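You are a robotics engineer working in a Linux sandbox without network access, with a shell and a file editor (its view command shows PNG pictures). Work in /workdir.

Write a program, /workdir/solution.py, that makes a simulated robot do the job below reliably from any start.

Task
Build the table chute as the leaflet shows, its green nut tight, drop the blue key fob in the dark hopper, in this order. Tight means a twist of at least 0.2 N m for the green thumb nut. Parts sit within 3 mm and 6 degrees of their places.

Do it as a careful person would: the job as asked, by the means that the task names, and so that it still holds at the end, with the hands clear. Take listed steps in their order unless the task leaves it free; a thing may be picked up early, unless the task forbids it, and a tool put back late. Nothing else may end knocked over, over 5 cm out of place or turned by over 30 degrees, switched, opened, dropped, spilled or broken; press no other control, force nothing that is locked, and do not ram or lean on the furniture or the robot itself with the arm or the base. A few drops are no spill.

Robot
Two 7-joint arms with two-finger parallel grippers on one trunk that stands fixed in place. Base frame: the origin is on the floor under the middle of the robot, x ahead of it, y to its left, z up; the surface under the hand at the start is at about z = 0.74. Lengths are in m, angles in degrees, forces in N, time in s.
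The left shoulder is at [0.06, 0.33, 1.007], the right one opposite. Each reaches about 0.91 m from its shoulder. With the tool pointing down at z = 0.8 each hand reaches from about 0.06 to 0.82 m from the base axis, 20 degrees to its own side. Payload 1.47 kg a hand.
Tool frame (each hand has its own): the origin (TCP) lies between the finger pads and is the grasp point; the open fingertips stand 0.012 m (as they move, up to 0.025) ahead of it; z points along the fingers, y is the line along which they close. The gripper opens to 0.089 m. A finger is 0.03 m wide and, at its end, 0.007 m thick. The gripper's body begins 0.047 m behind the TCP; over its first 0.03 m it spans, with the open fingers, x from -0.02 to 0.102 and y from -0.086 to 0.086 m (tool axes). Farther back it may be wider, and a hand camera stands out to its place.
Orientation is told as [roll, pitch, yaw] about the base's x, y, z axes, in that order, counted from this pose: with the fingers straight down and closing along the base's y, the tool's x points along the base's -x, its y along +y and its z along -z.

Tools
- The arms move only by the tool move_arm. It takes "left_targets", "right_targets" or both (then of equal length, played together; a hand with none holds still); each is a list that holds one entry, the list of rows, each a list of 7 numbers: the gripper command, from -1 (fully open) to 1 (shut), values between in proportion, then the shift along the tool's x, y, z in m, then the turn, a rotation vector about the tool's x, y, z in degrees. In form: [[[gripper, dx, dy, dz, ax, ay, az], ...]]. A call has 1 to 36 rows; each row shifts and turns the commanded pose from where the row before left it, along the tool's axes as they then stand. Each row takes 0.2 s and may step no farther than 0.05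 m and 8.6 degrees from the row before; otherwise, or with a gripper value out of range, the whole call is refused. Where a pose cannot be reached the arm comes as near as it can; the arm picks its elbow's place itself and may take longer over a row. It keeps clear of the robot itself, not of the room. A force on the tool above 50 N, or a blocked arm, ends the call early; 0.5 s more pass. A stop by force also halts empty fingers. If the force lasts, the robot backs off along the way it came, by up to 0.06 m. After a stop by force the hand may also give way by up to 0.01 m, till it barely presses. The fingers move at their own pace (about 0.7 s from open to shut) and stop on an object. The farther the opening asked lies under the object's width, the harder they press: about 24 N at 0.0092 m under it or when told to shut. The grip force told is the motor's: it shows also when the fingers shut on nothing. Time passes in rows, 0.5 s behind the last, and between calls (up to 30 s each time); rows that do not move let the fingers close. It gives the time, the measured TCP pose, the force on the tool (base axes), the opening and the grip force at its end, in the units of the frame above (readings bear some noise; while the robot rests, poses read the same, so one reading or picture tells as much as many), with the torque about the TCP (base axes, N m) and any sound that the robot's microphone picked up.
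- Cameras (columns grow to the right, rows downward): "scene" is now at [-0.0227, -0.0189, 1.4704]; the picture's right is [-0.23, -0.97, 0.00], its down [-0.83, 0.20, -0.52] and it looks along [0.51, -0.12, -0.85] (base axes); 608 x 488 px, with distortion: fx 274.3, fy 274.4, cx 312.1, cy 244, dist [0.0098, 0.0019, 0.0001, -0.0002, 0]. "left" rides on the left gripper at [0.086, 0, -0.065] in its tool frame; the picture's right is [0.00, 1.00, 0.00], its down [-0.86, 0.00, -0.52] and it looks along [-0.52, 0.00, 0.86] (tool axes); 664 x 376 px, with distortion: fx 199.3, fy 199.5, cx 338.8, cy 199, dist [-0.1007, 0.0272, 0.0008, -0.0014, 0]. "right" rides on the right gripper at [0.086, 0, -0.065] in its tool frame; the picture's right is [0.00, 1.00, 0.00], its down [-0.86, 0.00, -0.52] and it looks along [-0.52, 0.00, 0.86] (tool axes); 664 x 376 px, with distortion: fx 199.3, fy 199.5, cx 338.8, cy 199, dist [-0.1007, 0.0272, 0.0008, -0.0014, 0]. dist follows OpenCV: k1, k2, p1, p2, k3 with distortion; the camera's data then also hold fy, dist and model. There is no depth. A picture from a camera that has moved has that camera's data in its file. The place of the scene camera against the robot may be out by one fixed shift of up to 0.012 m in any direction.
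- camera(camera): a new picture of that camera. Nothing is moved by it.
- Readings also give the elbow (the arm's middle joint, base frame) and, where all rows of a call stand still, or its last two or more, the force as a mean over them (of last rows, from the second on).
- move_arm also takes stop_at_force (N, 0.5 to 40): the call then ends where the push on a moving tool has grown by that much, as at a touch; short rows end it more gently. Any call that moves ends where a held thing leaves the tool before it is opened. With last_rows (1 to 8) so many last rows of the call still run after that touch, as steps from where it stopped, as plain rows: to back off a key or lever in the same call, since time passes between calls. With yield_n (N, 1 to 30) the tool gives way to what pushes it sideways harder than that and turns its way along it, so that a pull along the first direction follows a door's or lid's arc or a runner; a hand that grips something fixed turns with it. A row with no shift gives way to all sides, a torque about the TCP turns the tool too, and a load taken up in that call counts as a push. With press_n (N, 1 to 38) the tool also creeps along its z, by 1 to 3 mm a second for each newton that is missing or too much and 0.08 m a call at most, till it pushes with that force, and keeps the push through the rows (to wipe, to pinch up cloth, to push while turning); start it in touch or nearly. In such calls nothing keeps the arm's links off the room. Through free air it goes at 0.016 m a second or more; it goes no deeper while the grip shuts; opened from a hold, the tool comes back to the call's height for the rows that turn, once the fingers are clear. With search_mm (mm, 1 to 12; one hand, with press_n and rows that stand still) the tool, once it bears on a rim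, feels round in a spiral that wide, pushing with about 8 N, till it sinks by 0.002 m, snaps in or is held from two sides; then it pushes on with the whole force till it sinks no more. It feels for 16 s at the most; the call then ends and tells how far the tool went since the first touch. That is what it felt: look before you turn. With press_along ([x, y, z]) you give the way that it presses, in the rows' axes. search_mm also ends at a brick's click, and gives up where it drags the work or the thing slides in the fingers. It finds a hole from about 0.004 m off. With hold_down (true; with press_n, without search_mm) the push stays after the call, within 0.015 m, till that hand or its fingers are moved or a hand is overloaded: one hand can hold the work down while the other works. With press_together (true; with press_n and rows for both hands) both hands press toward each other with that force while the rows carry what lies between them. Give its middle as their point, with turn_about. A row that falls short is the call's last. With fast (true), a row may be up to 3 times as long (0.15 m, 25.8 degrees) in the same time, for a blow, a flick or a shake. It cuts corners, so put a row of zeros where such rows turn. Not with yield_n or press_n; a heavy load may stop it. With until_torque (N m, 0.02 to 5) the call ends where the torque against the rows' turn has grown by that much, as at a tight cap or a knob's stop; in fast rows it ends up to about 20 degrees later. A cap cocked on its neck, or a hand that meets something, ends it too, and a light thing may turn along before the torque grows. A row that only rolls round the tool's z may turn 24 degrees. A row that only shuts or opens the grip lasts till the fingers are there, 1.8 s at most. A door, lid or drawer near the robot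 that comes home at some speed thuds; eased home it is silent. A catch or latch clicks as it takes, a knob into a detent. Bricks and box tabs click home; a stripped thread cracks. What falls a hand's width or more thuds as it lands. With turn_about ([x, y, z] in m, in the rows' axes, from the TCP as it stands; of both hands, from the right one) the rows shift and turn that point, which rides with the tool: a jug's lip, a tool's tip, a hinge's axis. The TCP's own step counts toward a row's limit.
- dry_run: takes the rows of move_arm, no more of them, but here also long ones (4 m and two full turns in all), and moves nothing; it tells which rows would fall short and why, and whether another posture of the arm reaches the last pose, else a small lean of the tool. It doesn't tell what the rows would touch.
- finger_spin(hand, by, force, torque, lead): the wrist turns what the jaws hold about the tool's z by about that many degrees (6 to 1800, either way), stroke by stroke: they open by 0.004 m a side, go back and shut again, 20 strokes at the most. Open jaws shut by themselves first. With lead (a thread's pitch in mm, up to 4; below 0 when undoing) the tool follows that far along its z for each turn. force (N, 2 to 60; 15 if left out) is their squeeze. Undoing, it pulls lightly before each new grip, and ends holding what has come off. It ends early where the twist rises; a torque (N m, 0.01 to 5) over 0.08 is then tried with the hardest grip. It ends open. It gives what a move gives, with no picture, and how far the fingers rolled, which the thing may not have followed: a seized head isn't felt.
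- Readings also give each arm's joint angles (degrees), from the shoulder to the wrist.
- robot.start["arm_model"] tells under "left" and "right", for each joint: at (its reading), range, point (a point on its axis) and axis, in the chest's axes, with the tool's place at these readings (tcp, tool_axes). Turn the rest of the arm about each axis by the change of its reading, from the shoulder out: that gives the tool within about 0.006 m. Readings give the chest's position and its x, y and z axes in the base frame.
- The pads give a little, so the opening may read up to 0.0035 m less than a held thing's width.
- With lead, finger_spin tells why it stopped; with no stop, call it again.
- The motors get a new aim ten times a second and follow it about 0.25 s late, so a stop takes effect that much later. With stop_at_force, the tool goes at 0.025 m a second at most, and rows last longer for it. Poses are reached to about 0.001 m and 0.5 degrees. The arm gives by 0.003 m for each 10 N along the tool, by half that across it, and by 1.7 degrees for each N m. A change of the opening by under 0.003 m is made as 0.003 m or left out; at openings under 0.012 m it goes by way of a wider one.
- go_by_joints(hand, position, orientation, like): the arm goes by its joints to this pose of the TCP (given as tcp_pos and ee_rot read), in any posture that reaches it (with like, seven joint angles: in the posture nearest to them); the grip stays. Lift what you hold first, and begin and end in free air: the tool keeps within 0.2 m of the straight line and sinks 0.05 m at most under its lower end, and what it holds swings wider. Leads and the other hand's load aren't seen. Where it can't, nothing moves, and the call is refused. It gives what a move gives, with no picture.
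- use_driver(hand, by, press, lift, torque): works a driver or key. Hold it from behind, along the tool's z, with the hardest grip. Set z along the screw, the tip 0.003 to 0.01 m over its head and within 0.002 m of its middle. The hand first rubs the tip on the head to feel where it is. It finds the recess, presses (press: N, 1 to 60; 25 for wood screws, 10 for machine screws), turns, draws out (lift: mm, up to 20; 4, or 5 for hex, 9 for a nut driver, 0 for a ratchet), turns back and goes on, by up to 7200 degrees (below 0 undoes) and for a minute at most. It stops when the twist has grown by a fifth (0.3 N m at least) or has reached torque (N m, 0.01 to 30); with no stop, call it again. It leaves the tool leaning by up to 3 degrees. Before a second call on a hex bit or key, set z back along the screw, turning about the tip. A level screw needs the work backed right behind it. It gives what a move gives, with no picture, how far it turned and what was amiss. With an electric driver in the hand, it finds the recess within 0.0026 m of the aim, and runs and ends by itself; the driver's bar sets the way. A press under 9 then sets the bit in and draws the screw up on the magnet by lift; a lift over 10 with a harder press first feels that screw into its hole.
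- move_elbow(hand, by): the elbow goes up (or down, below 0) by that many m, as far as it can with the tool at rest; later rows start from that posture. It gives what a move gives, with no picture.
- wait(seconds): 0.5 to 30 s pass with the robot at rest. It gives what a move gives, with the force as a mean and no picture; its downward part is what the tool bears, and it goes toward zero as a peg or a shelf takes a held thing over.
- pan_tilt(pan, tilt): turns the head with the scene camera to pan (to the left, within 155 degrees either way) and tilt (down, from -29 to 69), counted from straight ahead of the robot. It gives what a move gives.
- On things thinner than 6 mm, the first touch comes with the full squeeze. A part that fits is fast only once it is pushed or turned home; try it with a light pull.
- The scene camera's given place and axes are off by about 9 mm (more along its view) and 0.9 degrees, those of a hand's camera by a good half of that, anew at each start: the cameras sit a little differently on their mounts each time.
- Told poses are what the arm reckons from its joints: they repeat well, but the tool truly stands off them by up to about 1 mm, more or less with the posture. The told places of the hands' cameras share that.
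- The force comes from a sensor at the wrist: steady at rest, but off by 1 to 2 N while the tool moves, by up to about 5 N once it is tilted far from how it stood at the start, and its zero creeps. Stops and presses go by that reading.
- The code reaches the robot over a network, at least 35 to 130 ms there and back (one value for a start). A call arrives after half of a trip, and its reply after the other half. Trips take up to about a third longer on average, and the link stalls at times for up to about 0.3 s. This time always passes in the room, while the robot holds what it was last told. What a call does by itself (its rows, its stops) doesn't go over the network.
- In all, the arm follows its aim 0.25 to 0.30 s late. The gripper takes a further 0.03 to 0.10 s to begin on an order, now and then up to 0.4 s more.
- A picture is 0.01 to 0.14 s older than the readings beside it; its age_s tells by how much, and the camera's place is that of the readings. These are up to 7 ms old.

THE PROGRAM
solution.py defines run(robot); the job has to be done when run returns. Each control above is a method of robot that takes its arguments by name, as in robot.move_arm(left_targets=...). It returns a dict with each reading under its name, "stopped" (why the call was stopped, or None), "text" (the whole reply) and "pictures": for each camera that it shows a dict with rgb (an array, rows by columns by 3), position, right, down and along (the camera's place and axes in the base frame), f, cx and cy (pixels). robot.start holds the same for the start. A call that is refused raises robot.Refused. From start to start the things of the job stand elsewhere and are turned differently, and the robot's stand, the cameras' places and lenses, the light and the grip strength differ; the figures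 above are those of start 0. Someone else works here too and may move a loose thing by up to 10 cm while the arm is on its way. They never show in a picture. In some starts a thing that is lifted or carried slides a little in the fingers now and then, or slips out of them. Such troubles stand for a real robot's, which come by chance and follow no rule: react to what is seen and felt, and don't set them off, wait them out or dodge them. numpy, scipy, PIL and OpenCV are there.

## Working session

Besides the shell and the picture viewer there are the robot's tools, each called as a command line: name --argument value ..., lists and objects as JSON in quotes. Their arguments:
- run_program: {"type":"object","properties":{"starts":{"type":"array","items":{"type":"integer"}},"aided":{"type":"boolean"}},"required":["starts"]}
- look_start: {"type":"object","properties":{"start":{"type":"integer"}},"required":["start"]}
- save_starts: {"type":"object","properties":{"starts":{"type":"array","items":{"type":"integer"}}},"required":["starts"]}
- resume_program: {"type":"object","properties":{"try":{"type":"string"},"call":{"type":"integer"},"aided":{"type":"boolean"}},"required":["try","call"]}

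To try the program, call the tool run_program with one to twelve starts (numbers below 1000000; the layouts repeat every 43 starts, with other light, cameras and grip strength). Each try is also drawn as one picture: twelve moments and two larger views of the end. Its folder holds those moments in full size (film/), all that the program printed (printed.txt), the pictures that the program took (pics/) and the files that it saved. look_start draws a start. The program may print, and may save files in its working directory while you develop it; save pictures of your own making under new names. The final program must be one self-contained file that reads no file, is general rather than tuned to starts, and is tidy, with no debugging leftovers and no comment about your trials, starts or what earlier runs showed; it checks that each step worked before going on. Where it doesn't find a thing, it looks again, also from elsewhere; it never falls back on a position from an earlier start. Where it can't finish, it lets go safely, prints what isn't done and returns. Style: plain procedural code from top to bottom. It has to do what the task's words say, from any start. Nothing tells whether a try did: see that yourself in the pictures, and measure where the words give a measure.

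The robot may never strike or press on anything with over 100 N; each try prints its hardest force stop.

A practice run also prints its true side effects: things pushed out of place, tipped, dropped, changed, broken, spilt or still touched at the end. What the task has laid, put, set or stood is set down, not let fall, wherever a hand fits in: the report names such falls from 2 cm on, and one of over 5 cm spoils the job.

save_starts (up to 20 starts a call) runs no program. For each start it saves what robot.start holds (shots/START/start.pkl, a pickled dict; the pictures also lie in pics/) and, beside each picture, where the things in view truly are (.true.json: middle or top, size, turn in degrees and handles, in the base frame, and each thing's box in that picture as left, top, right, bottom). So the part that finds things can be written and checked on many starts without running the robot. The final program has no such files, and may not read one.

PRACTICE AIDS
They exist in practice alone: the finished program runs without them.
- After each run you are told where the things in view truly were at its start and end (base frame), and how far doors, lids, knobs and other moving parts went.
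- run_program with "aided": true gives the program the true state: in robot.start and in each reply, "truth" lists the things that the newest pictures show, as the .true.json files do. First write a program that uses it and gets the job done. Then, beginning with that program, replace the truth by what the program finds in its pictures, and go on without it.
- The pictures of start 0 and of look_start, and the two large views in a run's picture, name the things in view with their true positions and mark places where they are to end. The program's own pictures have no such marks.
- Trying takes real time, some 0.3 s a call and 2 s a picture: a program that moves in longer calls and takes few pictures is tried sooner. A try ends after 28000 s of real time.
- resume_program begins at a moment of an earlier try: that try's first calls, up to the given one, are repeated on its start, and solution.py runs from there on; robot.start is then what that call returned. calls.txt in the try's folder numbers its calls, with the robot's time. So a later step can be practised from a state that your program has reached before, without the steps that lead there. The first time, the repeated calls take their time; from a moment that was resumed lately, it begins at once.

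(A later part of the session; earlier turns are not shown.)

```bash
cd /workdir; cat src/h_plan.py
```

```text
# ---------------------------------------------------------------- where the parts belong, and how they are held

ORDER = ("short pillar", "medium pillar", "tall pillar", "low section", "medium section", "high section",
         "hopper", "nut", "guard", "sign", "fob")
SOCKET_DEPTH, SOCKET_BACK = 14.0, 6.8    # a section's socket: how deep it is, and how far uphill of the middle
STAND_OFF, LIFT = 0.08, 0.04        # a hand looks from so far behind its grip, and lifts by so much
HOVER = 0.012                       # a held part is looked at so high over the mouth of its seat
PITCH, THREAD, TIGHT = 0.001, 0.0055, 0.2       # the nut's pitch, its way down the stud, and its twist when tight
NUT_OPENING, OVER_ARM = 36.0, 0.0035            # between strokes: the opening, and the fingers' height over the hopper's arm
MOST_TILT = 72                      # how far (degrees) the fingers may point away from straight down
FAILED = []                         # the hands and tool poses with which this step has gone wrong


def seat_of(name):
    """A part's place on the plate, and how far it goes in (m)."""
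    if name in SOCKET_Y:
        x, y, z, yaw, depth = 0, SOCKET_Y[name], PLATE_TOP, 0, 18
    elif name in PILLAR_UNDER:
        pillar = PILLAR_UNDER[name]
        x, y, yaw, depth = 0, SOCKET_Y[pillar] - SOCKET_BACK, -90, SOCKET_DEPTH
        z = PLATE_TOP + PILLAR_HEIGHT[pillar] - depth
    else:
        x, y, z, yaw, depth = {"hopper": (MAST_X - HOPPER_HOLE, MAST_Y, MAST_TOP, -90, STUD_TOP - MAST_TOP),
                               "nut": (MAST_X, MAST_Y, MAST_TOP + HOPPER_ARM, 0, STUD_TOP - MAST_TOP - HOPPER_ARM),
                               "guard": (*GUARD_SLOT, PLATE_TOP, 0, 17.5), "sign": (*SIGN_SLOT, PLATE_TOP, -90, 11),
                               "fob": (MAST_X - HOPPER_HOLE, MAST_Y, MAST_TOP + 12, 45, HOPPER_RIM - 12)}[name]
    return shift(x * MM, y * MM, z * MM) @ turn("z", yaw), depth * MM


def hover_over(move):
    """Where the held thing waits over its goal; a section keeps clear of the one below it."""
    aside = 0.004 * PLACES["plate"][:3, 1] * (move["home"] and move["name"] in PILLAR_UNDER)
    return shift(*aside) @ raised(move["goal"], move["rise"])


def likenesses(name):
    """The turns of a part that make no difference to the job."""
    middle = MODELS[name]["middle"]
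    if name in SOCKET_Y:
        turns = [turn("z", yaw) @ turn("x", flip) for yaw in range(0, 360, 90) for flip in (0, 180)]
    elif name == "fob":
        turns = [turn("z", yaw) @ turn("x", flip) for yaw in range(0, 360, 45) for flip in (0, 90, 180, 270)]
    else:
        turns = [turn("z", yaw) for yaw in range(0, 360, {"nut": 15, "sign": 180}.get(name, 360))]
    return [shift(*middle) @ pose @ shift(*-middle) for pose in turns]


def homes_of(name):
    return [PLACES["plate"] @ seat_of(name)[0] @ pose for pose in likenesses(name)]


def pinches_of(name):
    """Where a part can be pinched (mm): (closing axis, width, middle of the pinch, reach past it, demerit)."""
    x, y, z = np.eye(3)
    if name in PILLAR_HEIGHT:
        return [(axis, 19.8, (0, 0, height), past, demerit)
                for end, past, demerit in ((20, 17, 0), (13, 11, 0.7), (13, 2, 2.5), (13, -4, 4))
                for height in (end, PILLAR_HEIGHT[name] - end) for axis in (x, y)]
    if name in PILLAR_UNDER:
        top, length = {"low section": (43, 64.8), "medium section": (47, 64.8), "high section": (66, 68)}[name]
        return ([(y, 55.6, (offset, 0, top - max(offset, 0) / 2), 12, abs(offset) / 15) for offset in (0, -12, 12, -21, 21)]
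                + [(y, 55.6, (offset, 0, 18), 12, 2) for offset in (16, -16)]
                + [(y, 2.8, (0, side, top + 5), 9, 5) for side in (26.4, -26.4)]
                + [(x, length, (32.4 - length / 2, side, 22), 12, 4) for side in (20, -20)])
    funnel = [turn("z", yaw)[:3, :3] for yaw in (0, 180, 270)]
    return {"hopper": [(x, 32, (0, along, 7), 5.5, abs(along - HOPPER_HOLE) / 12) for along in (HOPPER_HOLE, 72, 62)]
                      + [(side @ (0.907, 0, -0.421), 3.3, side @ (35.9, 0, 36), 8, 8) for side in funnel],
            "nut": [(turn("z", yaw)[:3, 0], 27.2, (0, 0, 8), 3.5, 0) for yaw in range(0, 180, 15)],
            "guard": [(x, 58, (0, 0.454 * (along - 54.2), along), 9, 0) for along in (52, 58, 64, 70, 76)]
                     + [(x, 40.2, (0, 0, along), 7, 1.5) for along in (12, 22, 30)],
            "sign": [(x, 60, (0, across, 26), 9, abs(across) / 12) for across in (0, 6, -6, 10, -10)] + [(y, 4.8, (0, 0, 26), 9, 0)],
            "fob": [(y, 5.6, (0, 0, 13), 6, 0), (z, 18.6, (0, 0, 9.3), 4, 0), (x, 44.6, (0, 0, 12), 5, 2)]}[name]


def tilt_of(tool):
    return np.degrees(np.arccos(np.clip(-tool[2, 2], -1, 1)))


def pad_contact(name, hold, width):
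    """The area (mm2) in which the lesser pad touches the part."""
    patch = np.mgrid[-15:16, 0:1, fingertip(width) - 34.5:fingertip(width)].reshape(3, -1).T
    return min(np.sum(depth_in(MODELS[name], carry(hold, (patch + (0, side * (width / 2 - 0.8), 0)) * MM)) < 0)
               for side in (1, -1))


def grips_for(name, pose):
    """The ways to hold a thing that lies at this pose. A grip's hold is the tool's pose in the thing's frame."""
    floor = max(carry(pose, MODELS[name]["corners"])[:, 2].min(), TABLE_Z)
    grips = []
    for across, width, middle, past, demerit in pinches_of(name):
        if abs(pose[2, :3] @ across) > 0.75:
            continue
        first = unit(across[2] * across - UP) if abs(across[2]) < 0.5 else np.array([1.0, 0, 0])
        tips = box(-15.5, 15.5, -width / 2 - 7, width / 2 + 7, fingertip(width), fingertip(width)) * MM
        for angle in np.radians(np.arange(0, 360, 10)):
            along = first * np.cos(angle) + np.cross(across, first) * np.sin(angle)
            tool = pose @ pose_of((middle + along * (past - fingertip(width))) * MM,
                                  np.c_[np.cross(across, along), across, along])
            if tilt_of(tool) > MOST_TILT:
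                continue
            sunk = floor + 1.2 * MM - carry(tool, tips)[:, 2].min()
            if sunk > 0 and abs(tool[2, 0]) > 0.1:
                tool = tool @ shift(x=np.clip(sunk / tool[2, 0], -8 * MM, 8 * MM))
                sunk = floor + 1.2 * MM - carry(tool, tips)[:, 2].min()
            for lift in {max(sunk + extra * MM, 0) for extra in ((0, 3, 6.5) if name in ("guard", "sign", "fob") else (0,))}:
                hold = inverse(pose) @ raised(tool, lift)
                area = pad_contact(name, hold, width)
                if area >= 12:
                    flaw = demerit + 15 / area ** 0.5 - 0.4
                    grips += [{"name": name, "hold": hold @ turn("z", roll), "width": width, "flaw": flaw} for roll in (0, 180)
                              if gap_between(MODELS[name], np.eye(4), hand_model(width + 3), hold @ turn("z", roll), MM) > 0]
    return grips


# ---------------------------------------------------------------- room and reach

def gap_between(model, pose, other, other_pose, enough):
    """The distance between two solids, or enough if it is more than that."""
    gap, to_other = enough, inverse(other_pose) @ pose
    for a, b, to_b in ((other, model, inverse(to_other)), (model, other, to_other)):
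        if (np.abs(carry(to_b, a["middle"]) - b["middle"]) > b["half"] + np.abs(to_b[:3, :3]) @ a["half"] + enough).any():
            break
        points = carry(to_b, a["points"])
        points = points[(np.abs(points - b["middle"]) < b["half"] + enough).all(axis=1)]
        if len(points):
            gap = min(gap, depth_in(b, points).min())
    return gap


def room_for(model, pose, skip=(), enough=0.03):
    """How far a solid at this pose is from the table and from all things but those to skip."""
    gaps = [gap_between(model, pose, BODIES[name], place, enough) for name, place in PLACES.items() if name not in skip]
    return min(gaps + [enough] + [carry(pose, model["corners"])[:, 2].min() - TABLE_Z] * ("table" not in skip))


def forearm_room(hand, joints):
    """How far the wrist and the forearm are from the table and all things."""
    _, elbows, wrists = arm_poses(ARMS[hand], joints)
    points = wrists + np.linspace(0, 0.8, 7)[:, None] * (elbows - wrists)
    gaps = [depth_in(BODIES[name], carry(inverse(place), points)).min() for name, place in PLACES.items()]
    return min(gaps + [points[:, 2].min() - TABLE_Z]) - 0.055


def openings(width):
    """The openings (mm) with which a hand may come to a thing of this width or leave it, widest first."""
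    return [min(max(width + extra, 13), OPEN) for extra in (20, 12, 7)]


def reach_cost(hand, tool, ways):
    """What it costs the arm to reach this pose and the ends of the ways that lead to it; inf if it can't."""
    joints, cost = best_posture(ARMS[hand], tool)
    for way in ways:
        if joints is not None:
            cost = max(cost, best_posture(ARMS[hand], shift(*way) @ tool, joints)[1])
    return 0.35 * cost + (tilt_of(tool) / 35) ** 2


def crowding(hand, tool, grip, way, ways_out):
    """What the nearness of other things costs a hand at a grip, as (cost, opening, way out).

    The shut hand has to pass along the way, and the open one along one of the ways out. With the thing
    already in the hand, the fingers may brush what is beside it.
    """
    name, shut, leeway = grip["name"], hand_model(grip["width"]), 0.003 * bool(HELD)
    joints = best_posture(ARMS[hand], tool)[0]
    best = (np.inf, None, None)
    if room_for(shut, tool, [name]) + leeway < 0.7 * MM or forearm_room(hand, joints) < 0.005:
        return best
    passing = min(room_for(shut, shift(*way * share) @ tool, [name]) for share in (0.15, 0.4, 0.7, 1))
    for k, opening in enumerate(openings(grip["width"])):
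        for way_out in ways_out:
            poses = [shift(*way_out * share) @ raised(tool, 0.005) for share in (0, 0.15, 0.35, 0.65, 1)]
            room = min([passing] + [room_for(hand_model(opening), pose, [name]) for pose in poses]) + leeway
            if room > 1.5 * MM:
                best = min(best, (0.5 * k + (5 * MM / room) ** 2, opening, way_out), key=lambda entry: entry[0])
            if room - leeway > 7 * MM:
                return best
    return best


def ways_back(hand, tool):
    """The straight ways between a grip and the pose from which the hand looks at it."""
    ways = [-STAND_OFF * tool[:3, 2]] + [STAND_OFF * UP] * int(tilt_of(tool) > 5)
    return [way for way in ways if np.isfinite(reach_cost(hand, tool, [way]))]


def stop_cost(hand, grip, pose, rise, known, exact):
    """What it costs to take or leave a thing at this pose, as (cost, opening, way out); by reach alone unless exact."""
    tool = pose @ grip["hold"]
    if tilt_of(tool) > MOST_TILT:
        return np.inf, None, None
    key = (hand, exact, round(grip["width"]), np.round(tool * 1e4).astype(int).tobytes())
    if key not in known:
        cost = reach_cost(hand, tool, [rise * UP])
        cost += 3 * sum(hand == other and np.less(apart(tool, failed), (0.015, 25)).all() for other, failed in FAILED)
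        known[key] = (cost, None, None)
        if exact and np.isfinite(cost):
            extra, opening, way = crowding(hand, tool, grip, rise * UP, ways_back(hand, tool))
            known[key] = (cost + extra, opening, way)
    return known[key]


def screwed(axis, degrees):
    """The motion of the nut when it is screwed down by so many degrees about the upright through a point."""
    return shift(*axis) @ shift(z=-PITCH * degrees / 360) @ turn("z", -degrees) @ shift(*-axis)


def stroke_from(hand, tool):
    """How far (degrees) the hand can screw the nut down from this pose without letting go."""
    joints, axis = best_posture(ARMS[hand], tool)[0], homes_of("nut")[0][:3, 3]
    for degrees in range(0, 180, 15):
        turned = screwed(axis, degrees + 15) @ tool
        posture, cost = best_posture(ARMS[hand], turned, joints)
        if (cost > 7 or np.abs(posture - joints).max() > 30 or forearm_room(hand, posture) < 0.005
                or room_for(hand_model(NUT_OPENING), turned, ["nut"]) < 0.0015):
            return degrees
        joints = posture
    return 180


def seating_cost(hand, grip, goal, known):
    """What it costs to press a part home in a makeshift or slanting grip, or to screw the nut down in short strokes."""
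    tool = goal @ grip["hold"]
    if grip["name"] != "nut":
        return max(grip["flaw"] - 2.5, 0) ** 2 / 2 + (max(tilt_of(tool) - 50, 0) / 4) ** 2
    key = (hand, np.round(tool * 1e4).astype(int).tobytes())
    if key not in known:
        known[key] = stroke_from(hand, tool)
    return 180 / known[key] if known[key] >= 30 else np.inf


def best_goal(hand, grip, goals, known, limit=np.inf, onward=None):
    """The best of the goals, each a (pose, rise), for a thing in this grip, if it costs less than the limit."""
    best = None
    options = [(stop_cost(hand, grip, goal, rise, known, False)[0], k) for k, (goal, rise) in enumerate(goals)]
    for least, k in sorted(options):
        if not least < limit:
            break
        goal, rise = goals[k]
        cost, *going = stop_cost(hand, grip, goal, rise, known, True)
        if cost < limit and onward:
            cost += onward(hand, grip, goal, known)
        if cost < limit:
            best, limit = {**grip, "cost": cost, "hand": hand, "goal": goal, "rise": rise, "going": going}, cost
    return best


def best_move(name, pose, goals, known, onward=None, enough=0.0):
    """The best hand and grip to bring a thing from its pose to one of the goals, or None.

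    Onward tells what is still to pay from a goal on. The search ends early at a cost that is low enough.
    """
    best, limit = None, np.inf
    grips = [grip for grip in grips_for(name, pose) if any(tilt_of(goal @ grip["hold"]) <= MOST_TILT for goal, _ in goals)]
    starts = [(grip["flaw"] + 0.3 * (hand != BUSY["hand"]), hand, grip) for grip in grips for hand in HANDS]
    starts = [(cost + stop_cost(hand, grip, pose, LIFT, known, False)[0], cost, hand, grip) for cost, hand, grip in starts]
    for least, cost, hand, grip in sorted(starts, key=lambda entry: entry[0]):
        if not least < limit or limit < enough:
            break
        if len(goals) == 1 and not best_goal(hand, grip, goals, known, limit - least):
            continue
        taking, *coming = stop_cost(hand, grip, pose, LIFT, known, True)
        move = best_goal(hand, grip, goals, known, limit - cost - taking, onward) if cost + taking < limit else None
        if move:
            limit = cost + taking + move["cost"]
            best = {**move, "cost": limit, "coming": coming}
    return best


# ---------------------------------------------------------------- choosing the next move

EASY = 10.0                         # a move that costs less needs no search for a better way
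TABLE_FRONT = -0.22                 # nothing is set down or pushed nearer to the robot, counted from the plate
NUDGE, DISH_WALL = 0.028, 0.061     # how far the dish gives way; how far from its middle shut fingers meet its wall
SHOVED = []                         # the things that have been pushed aside; the dish gives way once at most


def home_goals(name):
    return [(home, seat_of(name)[1] + HOVER) for home in homes_of(name)]


def lies_level(name, pose):
    return max(pose[2, :3] @ stance[2, :3] for stance in STANCES[name]) > np.cos(np.radians(2))


def move_home(name, pose, known, enough=0.0):
    """The best move that brings a part from this pose straight to its place, or None. A leaning part is held less truly."""
    move = best_move(name, pose, home_goals(name), known, seating_cost, enough)
    leans = name not in ("guard", "fob") and not lies_level(name, pose)
    return move and {**move, "home": True, "cost": move["cost"] + EASY * leans}


def table_stances(name):
    """Ways to set a thing down, in groups: its usual stance, its other ones, tilts from which it tips upright,
    and stances a little over the table, for when the fingers reach it first."""
    tilts = [resting_on(name, -(turn(axis, degrees) @ STANCES[name][0])[2, :3]) for axis in "xy" for degrees in (30, -30, 55, -55)]
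    squat = name in ("nut", "hopper", *PILLAR_UNDER)
    stances = STANCES[name][:2 if name == "guard" else None]
    return stances[:1], stances[1:], tilts * squat, [raised(stance, 0.006) for stance in stances]


def on_table(name, pose):
    return carry(inverse(PLACES["plate"]) @ pose, MODELS[name]["corners"])[:, 0].min() > TABLE_FRONT


def rests_for(name, stances):
    """Goals on the table in these stances, turned all ways, on free spots that are handy for both arms."""
    model, plate = MODELS[name], PLACES["plate"]
    spots = carry(plate, np.mgrid[-0.19:0.2:0.015, -0.38:0.62:0.02, 0:1].reshape(3, -1).T)
    room = np.min([depth_in(BODIES[other], carry(inverse(place), spots + height * UP))
                   for other, place in PLACES.items() if other != name for height in (0.004, 0.03)], axis=0)
    merit = np.minimum(room, model["radius"] + 0.05) - 0.25 * np.linalg.norm(spots[:, :2] - (0.42, 0), axis=1)
    spots = spots[[k for k in np.argsort(-merit) if room[k] > model["half"].min() + 0.025]]
    goals = []
    for turned in (turn("z", yaw) @ stance for stance in stances for yaw in range(0, 360, 45)):
        chosen = []
        for spot in spots:
            if len(chosen) < 2 and all(np.linalg.norm(spot - other) > 0.15 for other in chosen):
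                goal = set_at(name, turned, ground_under(spot))
                elsewhere = name not in PLACES or np.greater(apart(goal, PLACES[name]), (0.05, 40)).any()
                if elsewhere and on_table(name, goal) and room_for(model, goal, [name, "table"]) > 0.02:
                    chosen.append(spot)
                    goals.append((goal, 0.02))
    return goals


def move_by_table(name, known, onward_needed=True):
    """The best move to a rest on the table from which the part can go home, or at least stands better."""
    costs, usual = {}, STANCES[name][0][2, :3]

    def onward(hand, grip, goal, known):
        if goal.tobytes() not in costs:
            move = lies_level(name, goal) and move_home(name, goal, known, EASY / 2)
            turned_up = goal[2, :3] @ usual - PLACES[name][2, :3] @ usual
            costs[goal.tobytes()] = move["cost"] if move else 40 - 5 * turned_up if turned_up > 0.3 else np.inf
        return 3 + costs[goal.tobytes()]

    for stances in table_stances(name):
        move = best_move(name, PLACES[name], rests_for(name, stances), known, onward if onward_needed else None, 2 * EASY)
        if move:
            return {**move, "home": False}
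    return None


def goal_for_held(move, keep):
    """Plans anew for the held thing: to the same end if that is to be kept and can be reached, else to a rest."""
    name, hand, grip = move["name"], move["hand"], {**move, "hold": HELD["hold"]}
    best = None
    if keep and move["home"]:
        best = best_goal(hand, grip, home_goals(name), {}, onward=seating_cost)
    elif keep:
        best = best_goal(hand, grip, [(move["goal"], move["rise"])], {})
    for stances in table_stances(name):
        best = best or best_goal(hand, {**grip, "home": False}, rests_for(name, stances), {})
    return best


def loose_near(name, places):
    """The other loose things that lie near these places, nearest first."""
    gaps = {other: min(np.linalg.norm((middle_of(other) - place)[:2]) for place in places)
            for other in ORDER + ("dish",) if other in PLACES and other not in BUILT + [name]}
    return sorted((other for other in gaps if gaps[other] < 0.17), key=gaps.get)


def taking_cost(name, pose):
    move = best_move(name, pose, [(pose, LIFT)], {}, enough=EASY)
    return move["cost"] if move else np.inf


def shut_in_by(name):
    """A later part that the hands would hardly get at once this one is home, or None."""
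    place, home = PLACES[name], homes_of(name)[0]
    for other in loose_near(name, [middle_of(name, home)]):
        if other != "dish":
            PLACES[name] = home
            later = taking_cost(other, PLACES[other])
            PLACES[name] = place
            if later > EASY and later > taking_cost(other, PLACES[other]) + 3:
                return other
    return None


def in_the_way(name, cost):
    """The loose thing without which a part could go home for much less than this cost, or None."""
    for other in loose_near(name, [middle_of(name), middle_of(name, homes_of(name)[0])]):
        place = PLACES.pop(other)
        move = move_home(name, PLACES[name], {}, EASY) or cost == np.inf and move_by_table(name, {})
        PLACES[other] = place
        if move and move["cost"] + 6 < cost:
            return other
    return None


def best_shove(name, tools, way, slack, length):
    """The best hand and tool pose for shut fingers to come up to a thing by the slack and push it on, or None."""
    options, push = [], way * (slack + length)
    for tool in tools:
        if min(room_for(hand_model(0), shift(*push * share) @ tool, [name]) for share in (0, 0.5, 1)) > 0.7 * MM:
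            for hand in HANDS:
                cost = reach_cost(hand, tool, [push, STAND_OFF * UP])
                if np.isfinite(cost):
                    extra, _, way_out = crowding(hand, raised(tool, 0.005), {"name": name, "width": 0}, push, ways_back(hand, tool))
                    options.append({"name": name, "hand": hand, "tool": tool, "way": way, "slack": slack, "length": length,
                                    "way out": way_out, "cost": cost + extra})
    return min((option for option in options if np.isfinite(option["cost"])), key=lambda option: option["cost"], default=None)


def shove_dish(name):
    """The push against its inner wall that slides the dish a little away from where a part lies or belongs, or None."""
    ends = [middle_of(name), middle_of(name, homes_of(name)[0])]
    away = unit(min(((middle_of("dish") - end) * (1, 1, 0) for end in ends), key=np.linalg.norm))
    way = max((turn("z", yaw)[:3, :3] @ away for yaw in (0, 20, -20, 40, -40)),
              key=lambda way: room_for(BODIES["dish"], shift(*way * NUDGE) @ PLACES["dish"], ["dish", "plate", "table"], 0.005))
    x, y, z = middle_of("dish") + way * 0.035 + (0, 0, fingertip(0) * MM - 0.024)
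    tools = [fingers_down(x, y, z, np.degrees(np.arctan2(way[1], way[0])) + side) for side in (90, -90)]
    return best_shove("dish", tools, way, DISH_WALL - 0.035, NUDGE)


def poised_behind(name, tool, way):
    """The tool pose, moved to bring its shut fingertips just over the ground and just behind a thing, seen along a way."""
    tips = carry(tool, box(-15.5, 15.5, -7, 7, fingertip(0), fingertip(0)) * MM)
    tip, lowest = np.r_[tips[:, :2].mean(axis=0), tips[:, 2].min()], carry(PLACES[name], MODELS[name]["corners"])[:, 2].min()
    for back in np.arange(0.012, 0.12, 0.004):
        x, y, z = ground_under(middle_of(name) - back * way)
        poised = shift(*np.array([x, y, max(z, lowest) + 1.5 * MM]) - tip) @ tool
        if gap_between(MODELS[name], PLACES[name], hand_model(0), poised, 0.004) > 0.003:
            break
    return poised


def shove_free(name):
    """The push that brings a part out to where it can be gripped or, failing that, farther from the chute; or None."""
    place, runs = PLACES[name], []
    least = min(room_for(MODELS[name], raised(place, 0.002), [name, "table"]), MM) - MM
    for way in (turn("z", yaw)[:3, 0] for yaw in range(0, 360, 30)):
        for length in np.arange(0.01, 0.061, 0.01):
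            end = shift(*way * length) @ place
            if room_for(MODELS[name], raised(end, 0.002), [name, "table"]) < least or not (on_table(name, end) or way[0] > 0.4):
                break
            if round(length / 0.01) % 2 == 0:
                off_chute = abs(carry(inverse(PLACES["plate"]), middle_of(name, end))[0])
                runs.append((min(taking_cost(name, end), 30) - 40 * min(off_chute, 0.12) - 40 * length, length, way))
    for _, length, way in sorted(runs, key=lambda entry: entry[0]):
        for tilt in (0, 25, 45, 60):
            tools = [turn("z", yaw) @ turn("y", tilt) @ fingers_down(0, 0, 0, roll)
                     for yaw in range(0, 360, 30) for roll in range(0, 360 if tilt else 1, 90)]
            shove = best_shove(name, [poised_behind(name, tool, way) for tool in tools], way, 0.005, length)
            if shove:
                return shove
    return None


def next_move(name):
    """The move that brings a part home or, where that is hard, the move or push that makes it easier; or None."""
    other = shut_in_by(name)
    aside = other and move_by_table(other, {}, False)
    if aside:
        return aside
    known = {}
    move = move_home(name, PLACES[name], known)
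    if move is None or move["cost"] > EASY:
        options = [option for option in (move, move_by_table(name, known)) if option]
        move = min(options, key=lambda option: option["cost"], default=None)
        other = in_the_way(name, move["cost"] if move else np.inf)
        if other == "dish":
            aside = other not in SHOVED and shove_dish(name)
        elif other:
            aside = move_by_table(other, {}, False)
    return aside or move or move_by_table(name, known, False) or SHOVED.count(name) < 4 and shove_free(name) or None
```

```bash
cd /workdir; cat src/d_models.py src/f_motion.py; cat dev/env.py dev/tail.py dev/ed.py
```

```text
# ---------------------------------------------------------------- the kit and the hand (sizes in mm)

SOCKET_Y = {"short pillar": 95.0, "medium pillar": 162.0, "tall pillar": 229.0}
PILLAR_HEIGHT = {"short pillar": 66.0, "medium pillar": 102.0, "tall pillar": 145.0}
PILLAR_UNDER = {"low section": "short pillar", "medium section": "medium pillar", "high section": "tall pillar"}
PLATE_TOP, BOARD_TOP = 8.0, 6.0
MAST_X, MAST_Y, MAST_TOP, TENON_TOP, STUD_TOP = 81.7, 227.8, 222.0, 234.3, 244.4
SIGN_SLOT, GUARD_SLOT = (-47.8, 162.0), (0.0, -88.1)
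HOPPER_HOLE, HOPPER_ARM, HOPPER_RIM = 81.7, 14.0, 44.0
NUT_HEIGHT = 13.0
RACKED = {"print board": {"fob": -74.8, "sign": 67.8}, "pillar board": {"tall pillar": -60.0, "medium pillar": 0.0}}


def pocket(x, y, inner, outer, z0, z1):
    return walls(x, y, [(z, *inner, *outer) for z in (z0, z1)])


def bar(x, y, z0, z1):
    """A 20 mm profile and the lips of its four grooves."""
    lips = [[(x + 9.9 * a - side * b, y + 9.9 * b + side * a, z) for z in (z0, z1)] + [(a, b, 0)]
            for a, b in ((1, 0), (0, 1), (-1, 0), (0, -1)) for side in (2.3, -2.3)]
    return [box(x - 9.9, x + 9.9, y - 9.9, y + 9.9, z0, z1)], lips


def plate_model():
    pieces, lips = bar(MAST_X, MAST_Y, PLATE_TOP, MAST_TOP)
    pieces += [upright(cut_corners(-79.8, 79.8, -98, 263.7, 3), 0, PLATE_TOP), box(79.8, 103.6, 200.7, 255.5, 0, PLATE_TOP),
               upright(cut_corners(MAST_X - 6.8, MAST_X + 6.8, MAST_Y - 6.8, MAST_Y + 6.8, 0.1), MAST_TOP, TENON_TOP),
               upright(circle(2.8, 8, MAST_X, MAST_Y), TENON_TOP, STUD_TOP)]
    for y in SOCKET_Y.values():
        pieces += pocket(0, y, (10.6, 10.6), (13.4, 13.4), PLATE_TOP, 25)
    pieces += pocket(*SIGN_SLOT, (3, 30.7), (5.6, 33.3), PLATE_TOP, 17.5)
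    pieces += pocket(*GUARD_SLOT, (20.6, 3.8), (23.2, 7), PLATE_TOP, 25)
    return solid(pieces, 4.0, lips)


def section_model(back, wall_top, floor):
    """A slide section; x runs downhill."""
    profile = [(back, 0), (32.4, 0)] + wall_top
    pieces = [sideways(profile, 25, 27.8), sideways(profile, -27.8, -25),
              sideways([(-32.4, 0), (32.4, 0), (32.4, 8), (-32.4, floor)], -25, 25)]
    if back < -32.4:
        pieces.append(box(back, -32.4, -25, 25, 0, wall_top[-1][1]))
    return solid(pieces, 2.5)


def hopper_model():
    near, far = HOPPER_HOLE - 7.5, HOPPER_HOLE + 7.5
    throat = (14.3, 24, 24, 27.7, 27.7)
    pieces = walls(0, 0, [(0, *throat[1:]), throat]) + walls(0, 0, [throat, (HOPPER_RIM, 37.8, 37.8, 41.4, 41.4)])
    pieces += [box(-16, 16, 27.7, near, 0, HOPPER_ARM), box(-16, 16, far, 97.6, 0, HOPPER_ARM),
               box(-16, -7.5, near, far, 0, HOPPER_ARM), box(7.5, 16, near, far, 0, HOPPER_ARM)]
    return solid(pieces, 2.5)


def guard_model():
    """The guard stands on its tab, and its head leans toward +y."""
    levels = [(0, 20.1, 0), (35.3, 20.1, 0), (54.2, 29, 0), (84.4, 29, 13.7), (90.4, 23, 16.4)]
    rings = [[(side * half, y + skin, z) for side in (1, -1) for skin in (-2.8, 2.8)] for z, half, y in levels]
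    return solid([np.array(sum(rings[a:b], []), float) for a, b in ((0, 2), (1, 3), (2, 5))])


def dish_body():
    inner, outer = circle(68, 16), circle(76, 16)
    return solid([upright(outer, 0, 3)] + [upright([inner[k - 1], inner[k], outer[k - 1], outer[k]], 3, 49.5)
                                           for k in range(16)], 6.0)


def kit_models():
    lip = upright(circle(67.7, 48), 49, 49)
    stations = (32.4, 16.2, 0, -16.2, -32.4)
    bow = [(10.4 + 22 * np.cos(a), 60.8 + 22 * np.sin(a)) for a in np.linspace(0, np.pi / 2, 6)]
    pillar_board = [upright(cut_corners(-90, 90, -29.7, 29.7, 3), 0, BOARD_TOP)]
    for x in (-60, 0, 60):
        pillar_board += pocket(x, 0, (11.6, 11.6), (14.2, 14.2), BOARD_TOP, 22.2)
    print_board = [upright(cut_corners(-109.7, 109.7, -36, 36, 3), 0, BOARD_TOP)]
    print_board += pocket(-74.8, 0, (23.7, 4.1), (26.3, 6.6), BOARD_TOP, 11.5)
    print_board += pocket(-5, 0, (21.3, 6), (24.2, 8.7), BOARD_TOP, 21.7)
    print_board += pocket(67.8, 0, (31.1, 4), (33.6, 6.2), BOARD_TOP, 14)
    models = {
        "plate": plate_model(), "hopper": hopper_model(), "guard": guard_model(),
        "low section": section_model(-32.4, list(zip(stations, (36.4, 47.9, 57.1, 64, 68.2))), 40.3),
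        "medium section": section_model(-32.4, list(zip(stations, (36.6, 49.9, 61, 69.6, 75.2))), 47.3),
        "high section": section_model(-35.6, bow + [(-35.6, 82.8)], 50.5),
        "nut": solid([upright(circle(13.6, 24), 0, NUT_HEIGHT)], 1.2),
        "sign": solid([box(-30, 30, -2.4, 2.4, 0, 34)]),
        "fob": solid([sideways(cut_corners(-22.3, 22.3, 0, 18.6, 2.5), -2.8, 2.8)], 1.2),
        "pillar board": solid(pillar_board, 3.0), "print board": solid(print_board, 3.0),
        "dish": solid([upright(circle(71.5, 48), 48.4, 49)], 4.8, [(lip[k], lip[k + 1], UP) for k in range(48)]),
        "leaflet": solid([sideways([(-96, 0), (96, 0), (49, 276)], -210, 210)], 6.0)}
    for name, height in PILLAR_HEIGHT.items():
        pieces, lips = bar(0, 0, 0, height)
        models[name] = solid(pieces, 2.5, lips)
    for board, pieces in (("pillar board", pillar_board), ("print board", print_board)):
        models["full " + board] = solid(pieces + [models[name]["corners"] / MM + (x, 0, BOARD_TOP)
                                                  for name, x in RACKED[board].items()], 3.0)
    return models


def knuckle(width, lead=0):
    """Where a finger's main joint, or a point so many degrees on along its arc, stands at an opening (y, z in mm)."""
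    angle = np.arcsin((width / 2 - 9) / 55) + np.radians(lead)
    return 35 + 55 * np.sin(angle), 55 * np.cos(angle) - 90.9


def fingertip(width):
    """How far the fingertips stand ahead of the TCP (mm)."""
    return knuckle(width)[1] + 61


def slab(outline, half):
    return np.array([(x, y, z) for x in (-half, half) for y, z in outline], float)


def hand_model(width, fingers_only=False):
    """The gripper with its camera and wrist at an opening (mm), in the tool frame."""
    key = (round(width), fingers_only)
    if key not in HAND_MODELS:
        (y, z), (outer_y, outer_z), pad = knuckle(key[0]), knuckle(key[0], 28), key[0] / 2
        finger = [box(-15.5, 15.5, pad, pad + 7, z + 18, z + 61), box(-8, 8, pad + 3, pad + 13.5, z + 14, z + 52),
                  slab([(pad + 3, z + 21), (pad + 13.5, z + 21), (y + 7, z + 2), (outer_y + 2, outer_z + 1), (42, -97)], 9),
                  slab([(y - 10, z + 19), (y - 22, z + 17), (14, -72), (27, -80), (y + 2, z)], 15.5)]
        body = np.vstack([upright(cut_corners(-20, 28, -49, 49, 8), -47, -55),
                          upright(cut_corners(-28, 31, -53, 53, 12), -75, -90),
                          upright(cut_corners(-39, 39, -48, 48, 22), -135, -150)])
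        rest = [body, box(-55, -25, -16, 16, -118, -80), box(-10, 10, -55, 55, -177, -135), upright(circle(44, 8), -150, -290),
                sideways([(30, -123), (36, -131), (100, -85), (94, -77)], -7, 7),
                sideways([(96, -61), (76, -73), (90, -98), (109, -86)], -16, 16)]
        HAND_MODELS[key] = solid(finger + [piece * (1, -1, 1) for piece in finger] + ([] if fingers_only else rest), 7.0)
    return HAND_MODELS[key]


def open_pads():
    """The outlines of the open fingers' pads that a hand's own camera sees against the room."""
    outline = [(-15.6, -30), (15.6, -30), (15.6, 9.1), (13.6, 11.1), (-13.6, 11.1), (-15.6, 9.1)]
    model = solid([sideways(outline, 45.1, 51.7), sideways(outline, -51.7, -45.1)], 0.8)
    x, _, z = model["points"].T / MM
    keep = z > np.where(x < 0, -17, 3)
    return {**model, **{key: model[key][keep] for key in ("points", "along", "left", "right")}, "sharp": z[keep] > np.inf}


def resting_on(name, down):
    """The pose in which a thing touches level ground with this direction of its own pointing down."""
    pose = pose_of(axes=Rotation.align_vectors([-UP], [down])[0].as_matrix())
    return raised(pose, -carry(pose, MODELS[name]["corners"])[:, 2].min())


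def turned_over(name):
    """The half turn about a thing's middle that swaps its top and its foot."""
    middle = MODELS[name]["middle"]
    return shift(*middle) @ turn("y", 180) @ shift(*-middle)


def stances_of(name):
    """The ways in which a thing can rest on level ground, its usual one first."""
    foot, sides = (0, 0, -1), [(1, 0, 0), (-1, 0, 0), (0, 1, 0), (0, -1, 0)]
    downs = {"guard": [(0, 0.984, -0.178), (0, -1, 0)], "sign": [foot, (0, 1, 0)], "fob": [foot, (0, 1, 0)],
             "hopper": [foot, (0, 0, 1), (0.95, 0, -0.3), (-0.95, 0, -0.3)],
             "nut": [foot, (1, 0, 0), (0, 0, 1)], **{pillar: [foot, (1, 0, 0)] for pillar in PILLAR_HEIGHT},
             **{section: [foot] + sides for section in PILLAR_UNDER}}.get(name, [])
    head_over_an_edge = shift(z=2.8 * MM) @ turn("x", -90)
    return ([resting_on(name, down) for down in downs] or [np.eye(4)]) + [head_over_an_edge] * (name == "guard")


def leanings_of(name):
    """Tilts that come near to each way in which a thing can lean; a thing's symmetry spares some."""
    if name in PILLAR_HEIGHT or name == "nut":
        return [resting_on(name, (np.cos(angle), 0, -np.sin(angle))) for angle in np.radians(range(8, 81, 9))]
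    heights, angles = np.linspace(-0.99, 0.99, 90), np.arange(90) * np.pi * (3 - 5 ** 0.5)
    downs = np.c_[np.sqrt(1 - heights ** 2)[:, None] * np.c_[np.cos(angles), np.sin(angles)], heights]
    return [resting_on(name, down) for down in downs if name not in ("sign", "fob") or down[1] > 0 > down[2]]


HAND_MODELS = {}
MODELS, OPEN_PADS = kit_models(), open_pads()
BODIES = {**MODELS, "dish": dish_body()}
STANCES = {name: stances_of(name) for name in MODELS}
PLACES = {}         # the pose of each thing that has been found, in the base frame
BUILT = []          # the parts that are home
MOUNTS = {}         # for each hand camera: its true pose in the frame that the robot tells for it


# ---------------------------------------------------------------- moving a hand

OPEN = 89.0
SIDE = {"left": 1, "right": -1}
GIVE = 0.65 * MM                # how far a press drives the aim past the tool, for each newton
ARMS, GRIPS, READING = {}, {}, {}
AIMS = {}                       # the commanded pose of each tool; rows count from there
BUSY = {"hand": "right"}        # the hand that works; the other one is parked
HELD = {}                       # the name of what the busy hand holds, and its hold on it


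def note(reply):
    READING.update(reply)
    return reply


def tool_of(hand):
    spin = Rotation.from_euler("xyz", READING[hand + "_ee_rot"], degrees=True)
    return pose_of(READING[hand + "_tcp_pos"], spin.as_matrix() @ FINGERS_DOWN)


def joints_of(hand):
    return np.array(READING[hand + "_joint angles"], float)


def width_of(hand):
    return READING[hand + "_grip_width"] / MM


def force_of(hand):
    return np.array(READING[hand + "_force"], float)


def between(start, end, share):
    """The pose at this share of the straight way from start to end."""
    return start @ from_step(share * to_step(inverse(start) @ end))


def row(hand, step=np.zeros(6)):
    return [float(1 - 2 * GRIPS[hand] / OPEN), *map(float, step[:3]), *map(float, np.degrees(step[3:]))]


def send(robot, hand, rows, **guards):
    return note(robot.move_arm(**{hand + "_targets": [rows]}, **guards))


def glide(robot, hand, *targets, pace=0.045, **guards):
    """Moves the tool on straight lines through the targets; tells whether it got there unstopped."""
    poses = [AIMS[hand]]
    for target in targets:
        start = poses[-1]
        distance, angle = apart(start, target)
        count = int(max(distance / pace, angle / 8)) + 1
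        poses += [between(start, target, (k + 1) / count) for k in range(count)]
    rows = [row(hand, to_step(inverse(a) @ b)) for a, b in zip(poses, poses[1:])] + [row(hand)] * bool(targets)
    free = all(not send(robot, hand, rows[first:first + 36], **guards)["stopped"] for first in range(0, len(rows), 36))
    distance, angle = apart(poses[-1], tool_of(hand))
    there = free and distance < 0.006 and angle < 4
    AIMS[hand] = poses[-1] if there else tool_of(hand)
    return there


def swing(robot, hand, target, joints, splits=3):
    """Moves the arm by its joints, in shorter legs if the robot refuses the whole; tells whether it got there."""
    angles = Rotation.from_matrix(target[:3, :3] @ FINGERS_DOWN).as_euler("xyz", degrees=True)
    try:
        reply = note(robot.go_by_joints(hand=hand, position=target[:3, 3].tolist(), orientation=angles.tolist(),
                                        like=joints.tolist()))
    except robot.Refused:
        halfway = (joints_of(hand) + joints) / 2
        legs = ((arm_poses(ARMS[hand], halfway)[0][0], halfway), (target, joints))
        return splits > 0 and all(swing(robot, hand, *leg, splits - 1) for leg in legs)
    AIMS[hand] = tool_of(hand) if reply["stopped"] else target
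    return not reply["stopped"]


def press_down(robot, hand, newtons, **guards):
    send(robot, hand, [row(hand)] * 5, press_n=newtons, press_along=(-tool_of(hand)[2, :3]).tolist(), **guards)
    AIMS[hand] = raised(tool_of(hand), -GIVE * np.clip(force_of(hand)[2], 0, newtons))


def set_grip(robot, hand, width):
    GRIPS[hand] = float(np.clip(width, 0, OPEN))
    send(robot, hand, [row(hand)])


def look(robot, hand):
    return make_view(hand, robot.camera(camera=hand)["pictures"][hand], tool_of(hand), width_of(hand))


def fingers_down(x, y, z, yaw):
    return shift(x, y, z) @ turn("z", yaw) @ pose_of(axes=FINGERS_DOWN)


import sys,os,pickle,time,glob,json
os.environ.setdefault('OMP_NUM_THREADS','1');os.environ.setdefault('OPENBLAS_NUM_THREADS','1')
sys.path.insert(0,'/workdir/dev')
for _f in sorted(glob.glob('/workdir/src/*.py')): exec(compile(open(_f).read(),_f,'exec'))
from mont import mont
np.set_printoptions(precision=3,suppress=True,linewidth=170)
cv2.setNumThreads(1)
def truth(s):
    D={}
    for f in glob.glob(f'/workdir/shots/{s%43}/pics/*.true.json'):
        for t in json.load(open(f))['things']: D[t['name']+('T' if 'top' in t else '')]=t
    return D
def overlay(v,items,z=1.0,c=None,size=None,flip=True,g=0.7):
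    H,W=v['image'].shape[:2];size=size or (int(W*z),int(H*z));c=(W/2,H/2) if c is None else c;s=-z if flip else z
    A=np.array([[s,0,size[0]/2-s*c[0]],[0,s,size[1]/2-s*c[1]]])
    im=cv2.warpAffine((255*(np.clip(v['image'][:,:,::-1],0,255)/255.)**g).astype(np.uint8),A,size,flags=cv2.INTER_CUBIC)
    for it in items:
        m,T=it[:2];_,px,_,_=visible_edges(v,m,T,*it[2:])
        for q in px: cv2.circle(im,tuple(int(x*16) for x in A@np.r_[q,1]),10,(0,0,255),-1,cv2.LINE_AA,4)
    return im
import multiprocessing as mp
plates=pickle.load(open('dev/plates.pkl','rb'))
def load(s,cal=False):
    MOUNTS.update({h:np.eye(4) for h in HANDS});PLACES.clear()
    V=[make_view(*l) for l in pickle.load(open(f'data/survey_{s}.pkl','rb'))]
    if cal:
        M,T=pickle.load(open(f'data/cal_{s}.pkl','rb'));MOUNTS.update(M);PLACES['plate']=T
    return V
SS=sorted(int(f.split('_')[1][:-4]) for f in glob.glob('data/survey_*'))
TN={"short pillar":"short pillar","medium pillar":"medium pillar","tall pillar":"tall pillar","low section":"low slide section","medium section":"medium slide section","high section":"high-walled slide section","hopper":"dark hopper","nut":"green thumb nut","guard":"orange dish guard","sign":"green sign","fob":"blue key fob","dish":"clear dish","print board":"print board","pillar board":"pillar board","leaflet":"chute leaflet"}
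def err(s,n,T):
    t=truth(s).get(TN.get(n))
    if t is None: return '?'
    return '%s %d'%(','.join(map(str,((carry(T,MODELS[n]['middle'])-t['centre'])*1000).round().astype(int))),(heading(T)-t['yaw']+180)%360-180)
def pmap(f,L):
    with mp.Pool(2) as P:
        for o in P.imap(f,L): print(o,flush=True)
def true_scene(s):
    "PLACES from the truth files, else from the survey"
    st=pickle.load(open(f'shots/{s}/start.pkl','rb'))
    for h in HANDS: ARMS[h]=arm_geometry(st,h);GRIPS[h]=OPEN
    note(st);PLACES.clear()
    if os.path.exists(f'data/pl_{s}.pkl'): PLACES.update(pickle.load(open(f'data/pl_{s}.pkl','rb')))
    else: return False
    return True
def desc(m,pose):
    if m is None: return 'NONE'
    if 'way' in m: return 'SHOVE %s c%.1f'%(m['name'],m['cost'])
    a,b=pose@m['hold'],m['goal']@m['hold']
    return '%s c%.1f w%.0f tilt %.0f/%.0f cam %.0f/%.0f open %.0f/%.0f'%(m['hand'][0],m['cost'],m['width'],tilt_of(a),tilt_of(b),heading(a),heading(b),m['coming'][0],m['going'][0])+('' if m.get('home',1) else ' TABLE %s'%m['goal'][:3,3].round(2))
def shots(run):
    "the logged looks of a run, by call number"
    d=glob.glob(f'runs/{run}*')[0] if not os.path.isdir(str(run)) else run
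    F=sorted((f for f in glob.glob(d+'/pics/*.png') if not os.path.basename(f).startswith('000_') and 'scene' not in f),key=lambda f:int(os.path.basename(f).split('_')[0]))
    L=pickle.load(open(d+'/shots.pkl','rb'));F=F[len(F)-len(L):]
    return {s['call']:dict(s,file=f) for s,f in zip(L,F)}
def restore(s):
    PLACES.clear();PLACES.update(s['places']);MOUNTS.update(s['mounts']);HELD.clear();HELD.update(s['held']);BUILT[:]=s['built'];READING.update(s['reading'])
    rgb=cv2.imread(s['file'])[:,:,::-1]
    return make_view(s['hand'],dict(s['pic'],rgb=rgb),s['tool'],s['width'])
def grid(ims,n,path='view/a.png'):
    while len(ims)%n: ims.append(ims[0]*0)
    cv2.imwrite(path,np.vstack([np.hstack(ims[k:k+n]) for k in range(0,len(ims),n)]))


# ---- development logging
import pickle as _pk, time as _tm, traceback as _tb
_LOG = open('dev.txt', 'w'); _SHOTS = []; _DEPTH = [0]; _TRUTH = {}; _CALLS = [0]; _INHAND = {}; _QUIET = []
np.set_printoptions(precision=1, suppress=True, linewidth=200)
_TN={"short pillar":"short pillar","medium pillar":"medium pillar","tall pillar":"tall pillar","low section":"low slide section","medium section":"medium slide section","high section":"high-walled slide section","hopper":"dark hopper","nut":"green thumb nut","guard":"orange dish guard","sign":"green sign","fob":"blue key fob","dish":"clear dish","print board":"print board","pillar board":"pillar board","leaflet":"chute leaflet"}
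def _log(*a):
    print('%4d %6.1f ' % (_CALLS[0], READING.get('time', 0)) + '  ' * _DEPTH[0], *a, file=_LOG, flush=True)
def _brief(x):
    if isinstance(x, dict):
        if 'coming' in x:
            a, b = (PLACES[x['name']] if x['name'] in PLACES else np.eye(4)) @ x['hold'], x['goal'] @ x['hold']
            return '<%s %s c%.1f w%.0f tilt %.0f/%.0f cam %.0f/%.0f open %.0f/%.0f>' % (x['name'], x['hand'], x['cost'], x['width'], tilt_of(a), tilt_of(b), heading(a), heading(b), x['coming'][0], x['going'][0]) + ('' if x['home'] else ' TABLE %s' % (x['goal'][:3, 3] * 1000))
        if 'way' in x: return '<SHOVE %s %s c%.1f tilt %.0f by %s>' % (x['name'], x['hand'], x['cost'], tilt_of(x['tool']), x['way'] * x['length'] * 1000)
        return 'view' if 'image' in x else 'dict'
    if isinstance(x, np.ndarray): return '%s y%.0f' % (x[:3, 3] * 1000, heading(x)) if x.shape == (4, 4) else str(x * 1000 if np.abs(x).max() < 2 else x)
    if isinstance(x, (list, tuple)): return '[%d]' % len(x) if len(x) > 3 or isinstance(x, list) else '(' + ','.join(map(_brief, x)) + ')'
    if isinstance(x, (float, np.floating)): return '%.3f' % x
    return '' if isinstance(x, _Robot) else str(x)
def _state(): return {**{k: v for k, v in PLACES.items()}, **({'held': HELD['hold']} if HELD else {})}
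def _wrap(name, changes=False):
    if name not in globals(): return
    f = globals()[name]
    def g(*a, **k):
        before, t = _state(), _tm.process_time()
        if name in ('take', 'put', 'search_for', 'tighten', 'shove'): _log(name, *map(_brief, a[:2]))
        _DEPTH[0] += 1
        if name == 'tighten': _QUIET.append(1)
        try: r = f(*a, **k)
        except Exception: _log(_tb.format_exc()); raise
        finally: _DEPTH[0] -= 1
        extra = ''
        if name == 'tighten': _QUIET.clear()
        if changes:
            for n, p in _state().items():
                if n in before and p is not before[n] and (n == 'plate' or n not in BUILT):
                    if n == 'held': d = to_step(inverse(p) @ before[n]); d[:3] = carry(inverse(p), MODELS[HELD['name']]['middle']) - carry(inverse(before[n]), MODELS[HELD['name']]['middle'])
                    else: d = np.r_[middle_of(n, p) - middle_of(n, before[n]), to_step(p @ inverse(before[n]))[3:]]
                    extra += ' %s%s' % (n, d * [1e3, 1e3, 1e3, 57.3, 57.3, 57.3])
        if name == 'feel_home': extra = 'seated-aim %s seated-global %s' % ((middle_of(HELD['name'], held_pose(tool_of(a[1]))) - middle_of(HELD['name'], a[2])) * 1000, (middle_of(HELD['name'], held_pose(tool_of(a[1]))) - middle_of(HELD['name'], homes_of(HELD['name'])[0])) * 1000)
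        if name == 'search_near':
            t0 = _TRUTH.get(_TN[a[1]], {})
            extra = 'true %s tilt %s' % (np.array(t0.get('centre', [0] * 3)) * 1000, t0.get('tilt')) + (' err %s tilt %.0f' % ((middle_of(a[1]) - t0.get('centre', 0)) * 1000, np.degrees(np.arccos(np.clip(PLACES[a[1]][2, 2], -1, 1)))) if r else '')
        if name == 'find_the_rest': extra = str([n for n in _TN if n not in PLACES])
        if name in ('follow', 'sits_home'): extra += ' sup %.2f' % settle(a[0], PLACES[a[0]], a[1])[0]
        if name == 'take_stock': extra = 'plate %s %.2f missing %s' % (PLACES['plate'][:2, 3] * 1000, heading(PLACES['plate']), [n for n in _TN if n not in PLACES])
        _log('=', name, _brief(r), extra, 'cpu%.0f' % (_tm.process_time() - t) if _tm.process_time() - t > 1 else '')
        return r
    globals()[name] = g
class _Robot:
    def __init__(s, r): s.r, s.start, s.Refused = r, r.start, r.Refused
    def __getattr__(s, n):
        def g(**k):
            _CALLS[0] += 1
            hand = k.get('hand') or k.get('camera') or ('left' if 'left_targets' in k else 'right')
            try: r = getattr(s.r, n)(**k)
            except s.r.Refused as e:
                _log('!REFUSED', n, e); raise
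            for t in r.get('truth') or []:
                t = t if isinstance(t, dict) else {}
                if 'centre' in t:
                    old = _TRUTH.get(t['name'])
                    if old and np.linalg.norm(np.subtract(old['centre'], t['centre'])) > 0.0025 and t['name'] != _TN.get(HELD.get('name')):
                        _log('#MOVED', t['name'], old['centre'], old['yaw'], '->', t['centre'], t['yaw'], t['tilt'])
                    _TRUTH[t['name']] = t
                    if t['name'] == _TN.get(HELD.get('name')) and n != 'camera' and not _QUIET:
                        T = pose_of(r[hand + '_tcp_pos'], Rotation.from_euler('xyz', r[hand + '_ee_rot'], degrees=True).as_matrix() @ FINGERS_DOWN)
                        now = carry(inverse(T), np.array(t['centre'])) * 1000
                        if _INHAND.get('name') == t['name'] and np.linalg.norm(now - _INHAND['at']) > 2.2:
                            _log('#SLID', t['name'], now - _INHAND['at'], 'gravity', -T[2, :3], 'tilt', _INHAND['tilt'], t['tilt'])
                        if _INHAND.get('name') != t['name'] or np.linalg.norm(now - _INHAND['at']) > 2.2: _INHAND.update(name=t['name'], at=now, tilt=t['tilt'])
            if not HELD: _INHAND.clear()
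            if n == 'camera':
                pic = {a: b for a, b in r['pictures'][hand].items() if a != 'rgb'}
                _SHOTS.append(dict(call=_CALLS[0], hand=hand, pic=pic, tool=tool_of(hand), width=width_of(hand), places=dict(PLACES), mounts=dict(MOUNTS), held=dict(HELD), built=list(BUILT), truth=r.get('truth'), reading={a: b for a, b in READING.items() if a not in ('pictures', 'truth', 'text', 'arm_model')}))
                t = _TRUTH.get(_TN.get(HELD.get('name')))
                _log('.look', hand, 'held err %s yaw %s tilt %s' % ((middle_of(HELD['name'], held_pose(tool_of(hand))) - t['centre']) * 1000, t['yaw'], t['tilt']) if t and r.get('truth') else '')
                return r
            rows = (k.get('left_targets') or k.get('right_targets') or [[]])[0]
            opts = {a: b for a, b in k.items() if a not in ('left_targets', 'right_targets', 'hand', 'position', 'orientation', 'like', 'press_along')}
            odd = ''
            if n == 'go_by_joints':
                odd = 'dt%.1f dq%.0f off%.0f' % (r['time'] - READING['time'], np.abs(np.subtract(k['like'], joints_of(hand))).max(), np.abs(np.subtract(k['like'], r[hand + '_joint angles'])).max())
            said = [l for l in r['text'].split('\n') if l.strip() and l.split(':')[0].strip() not in r]
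            _log('.' + n, hand[0], len(rows) or '', opts or '', odd, np.array(r[hand + '_tcp_pos']) * 1000, 'F', np.array(r[hand + '_force']), 'M%.2f nut %s %s' % (r[hand + '_moment'][2], _TRUTH.get(_TN['nut'], {}).get('yaw'), _TRUTH.get(_TN['nut'], {}).get('centre', [0] * 3)[2]) if HELD.get('name') == 'nut' else '', 'w%.1f' % (r[hand + '_grip_width'] * 1000), (r['stopped'] or '').split('; the commanded')[0].replace('the force on the tool changed by as much as was asked', 'touch').replace('stopped in ', '').replace(' (%s hand)' % hand, ''), ' | '.join(said)[:400],
                 {a: r[a] for a in r if a not in s.start and a not in ('stopped', 'text', 'truth') and not any(w in a for w in ('mean force', 'joints allow', 'stopped in'))} or '')
            return r
        return g
for _n in ('take', 'put', 'next_move', 'park', 'take_stock', 'search_for', 'search_near', 'tighten', 'feel_home', 'goal_for_held', 'start_thread', 'find_again', 'find_the_rest', 'shove', 'in_the_way', 'plate_offset', 'tap_round'): _wrap(_n)
for _n in ('follow', 'has_slid', 'sits_home'): _wrap(_n, True)
_run = run
def run(robot):
    try: _run(_Robot(robot))
    except Exception:
        _log(_tb.format_exc()); print(_tb.format_exc()[-600:])
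    _pk.dump(_SHOTS, open('shots.pkl', 'wb'))
def edit(p,*pairs):
    s=open(p).read()
    for a,b in pairs:
        assert a in s,(p,a)
        s=s.replace(a,b)
    open(p,'w').write(s)
def cut(p,a,b,new=''):
    s=open(p).read();i=s.index(a);j=s.index(b,i+1) if b else len(s)
    open(p,'w').write(s[:i]+new+s[j:])
```

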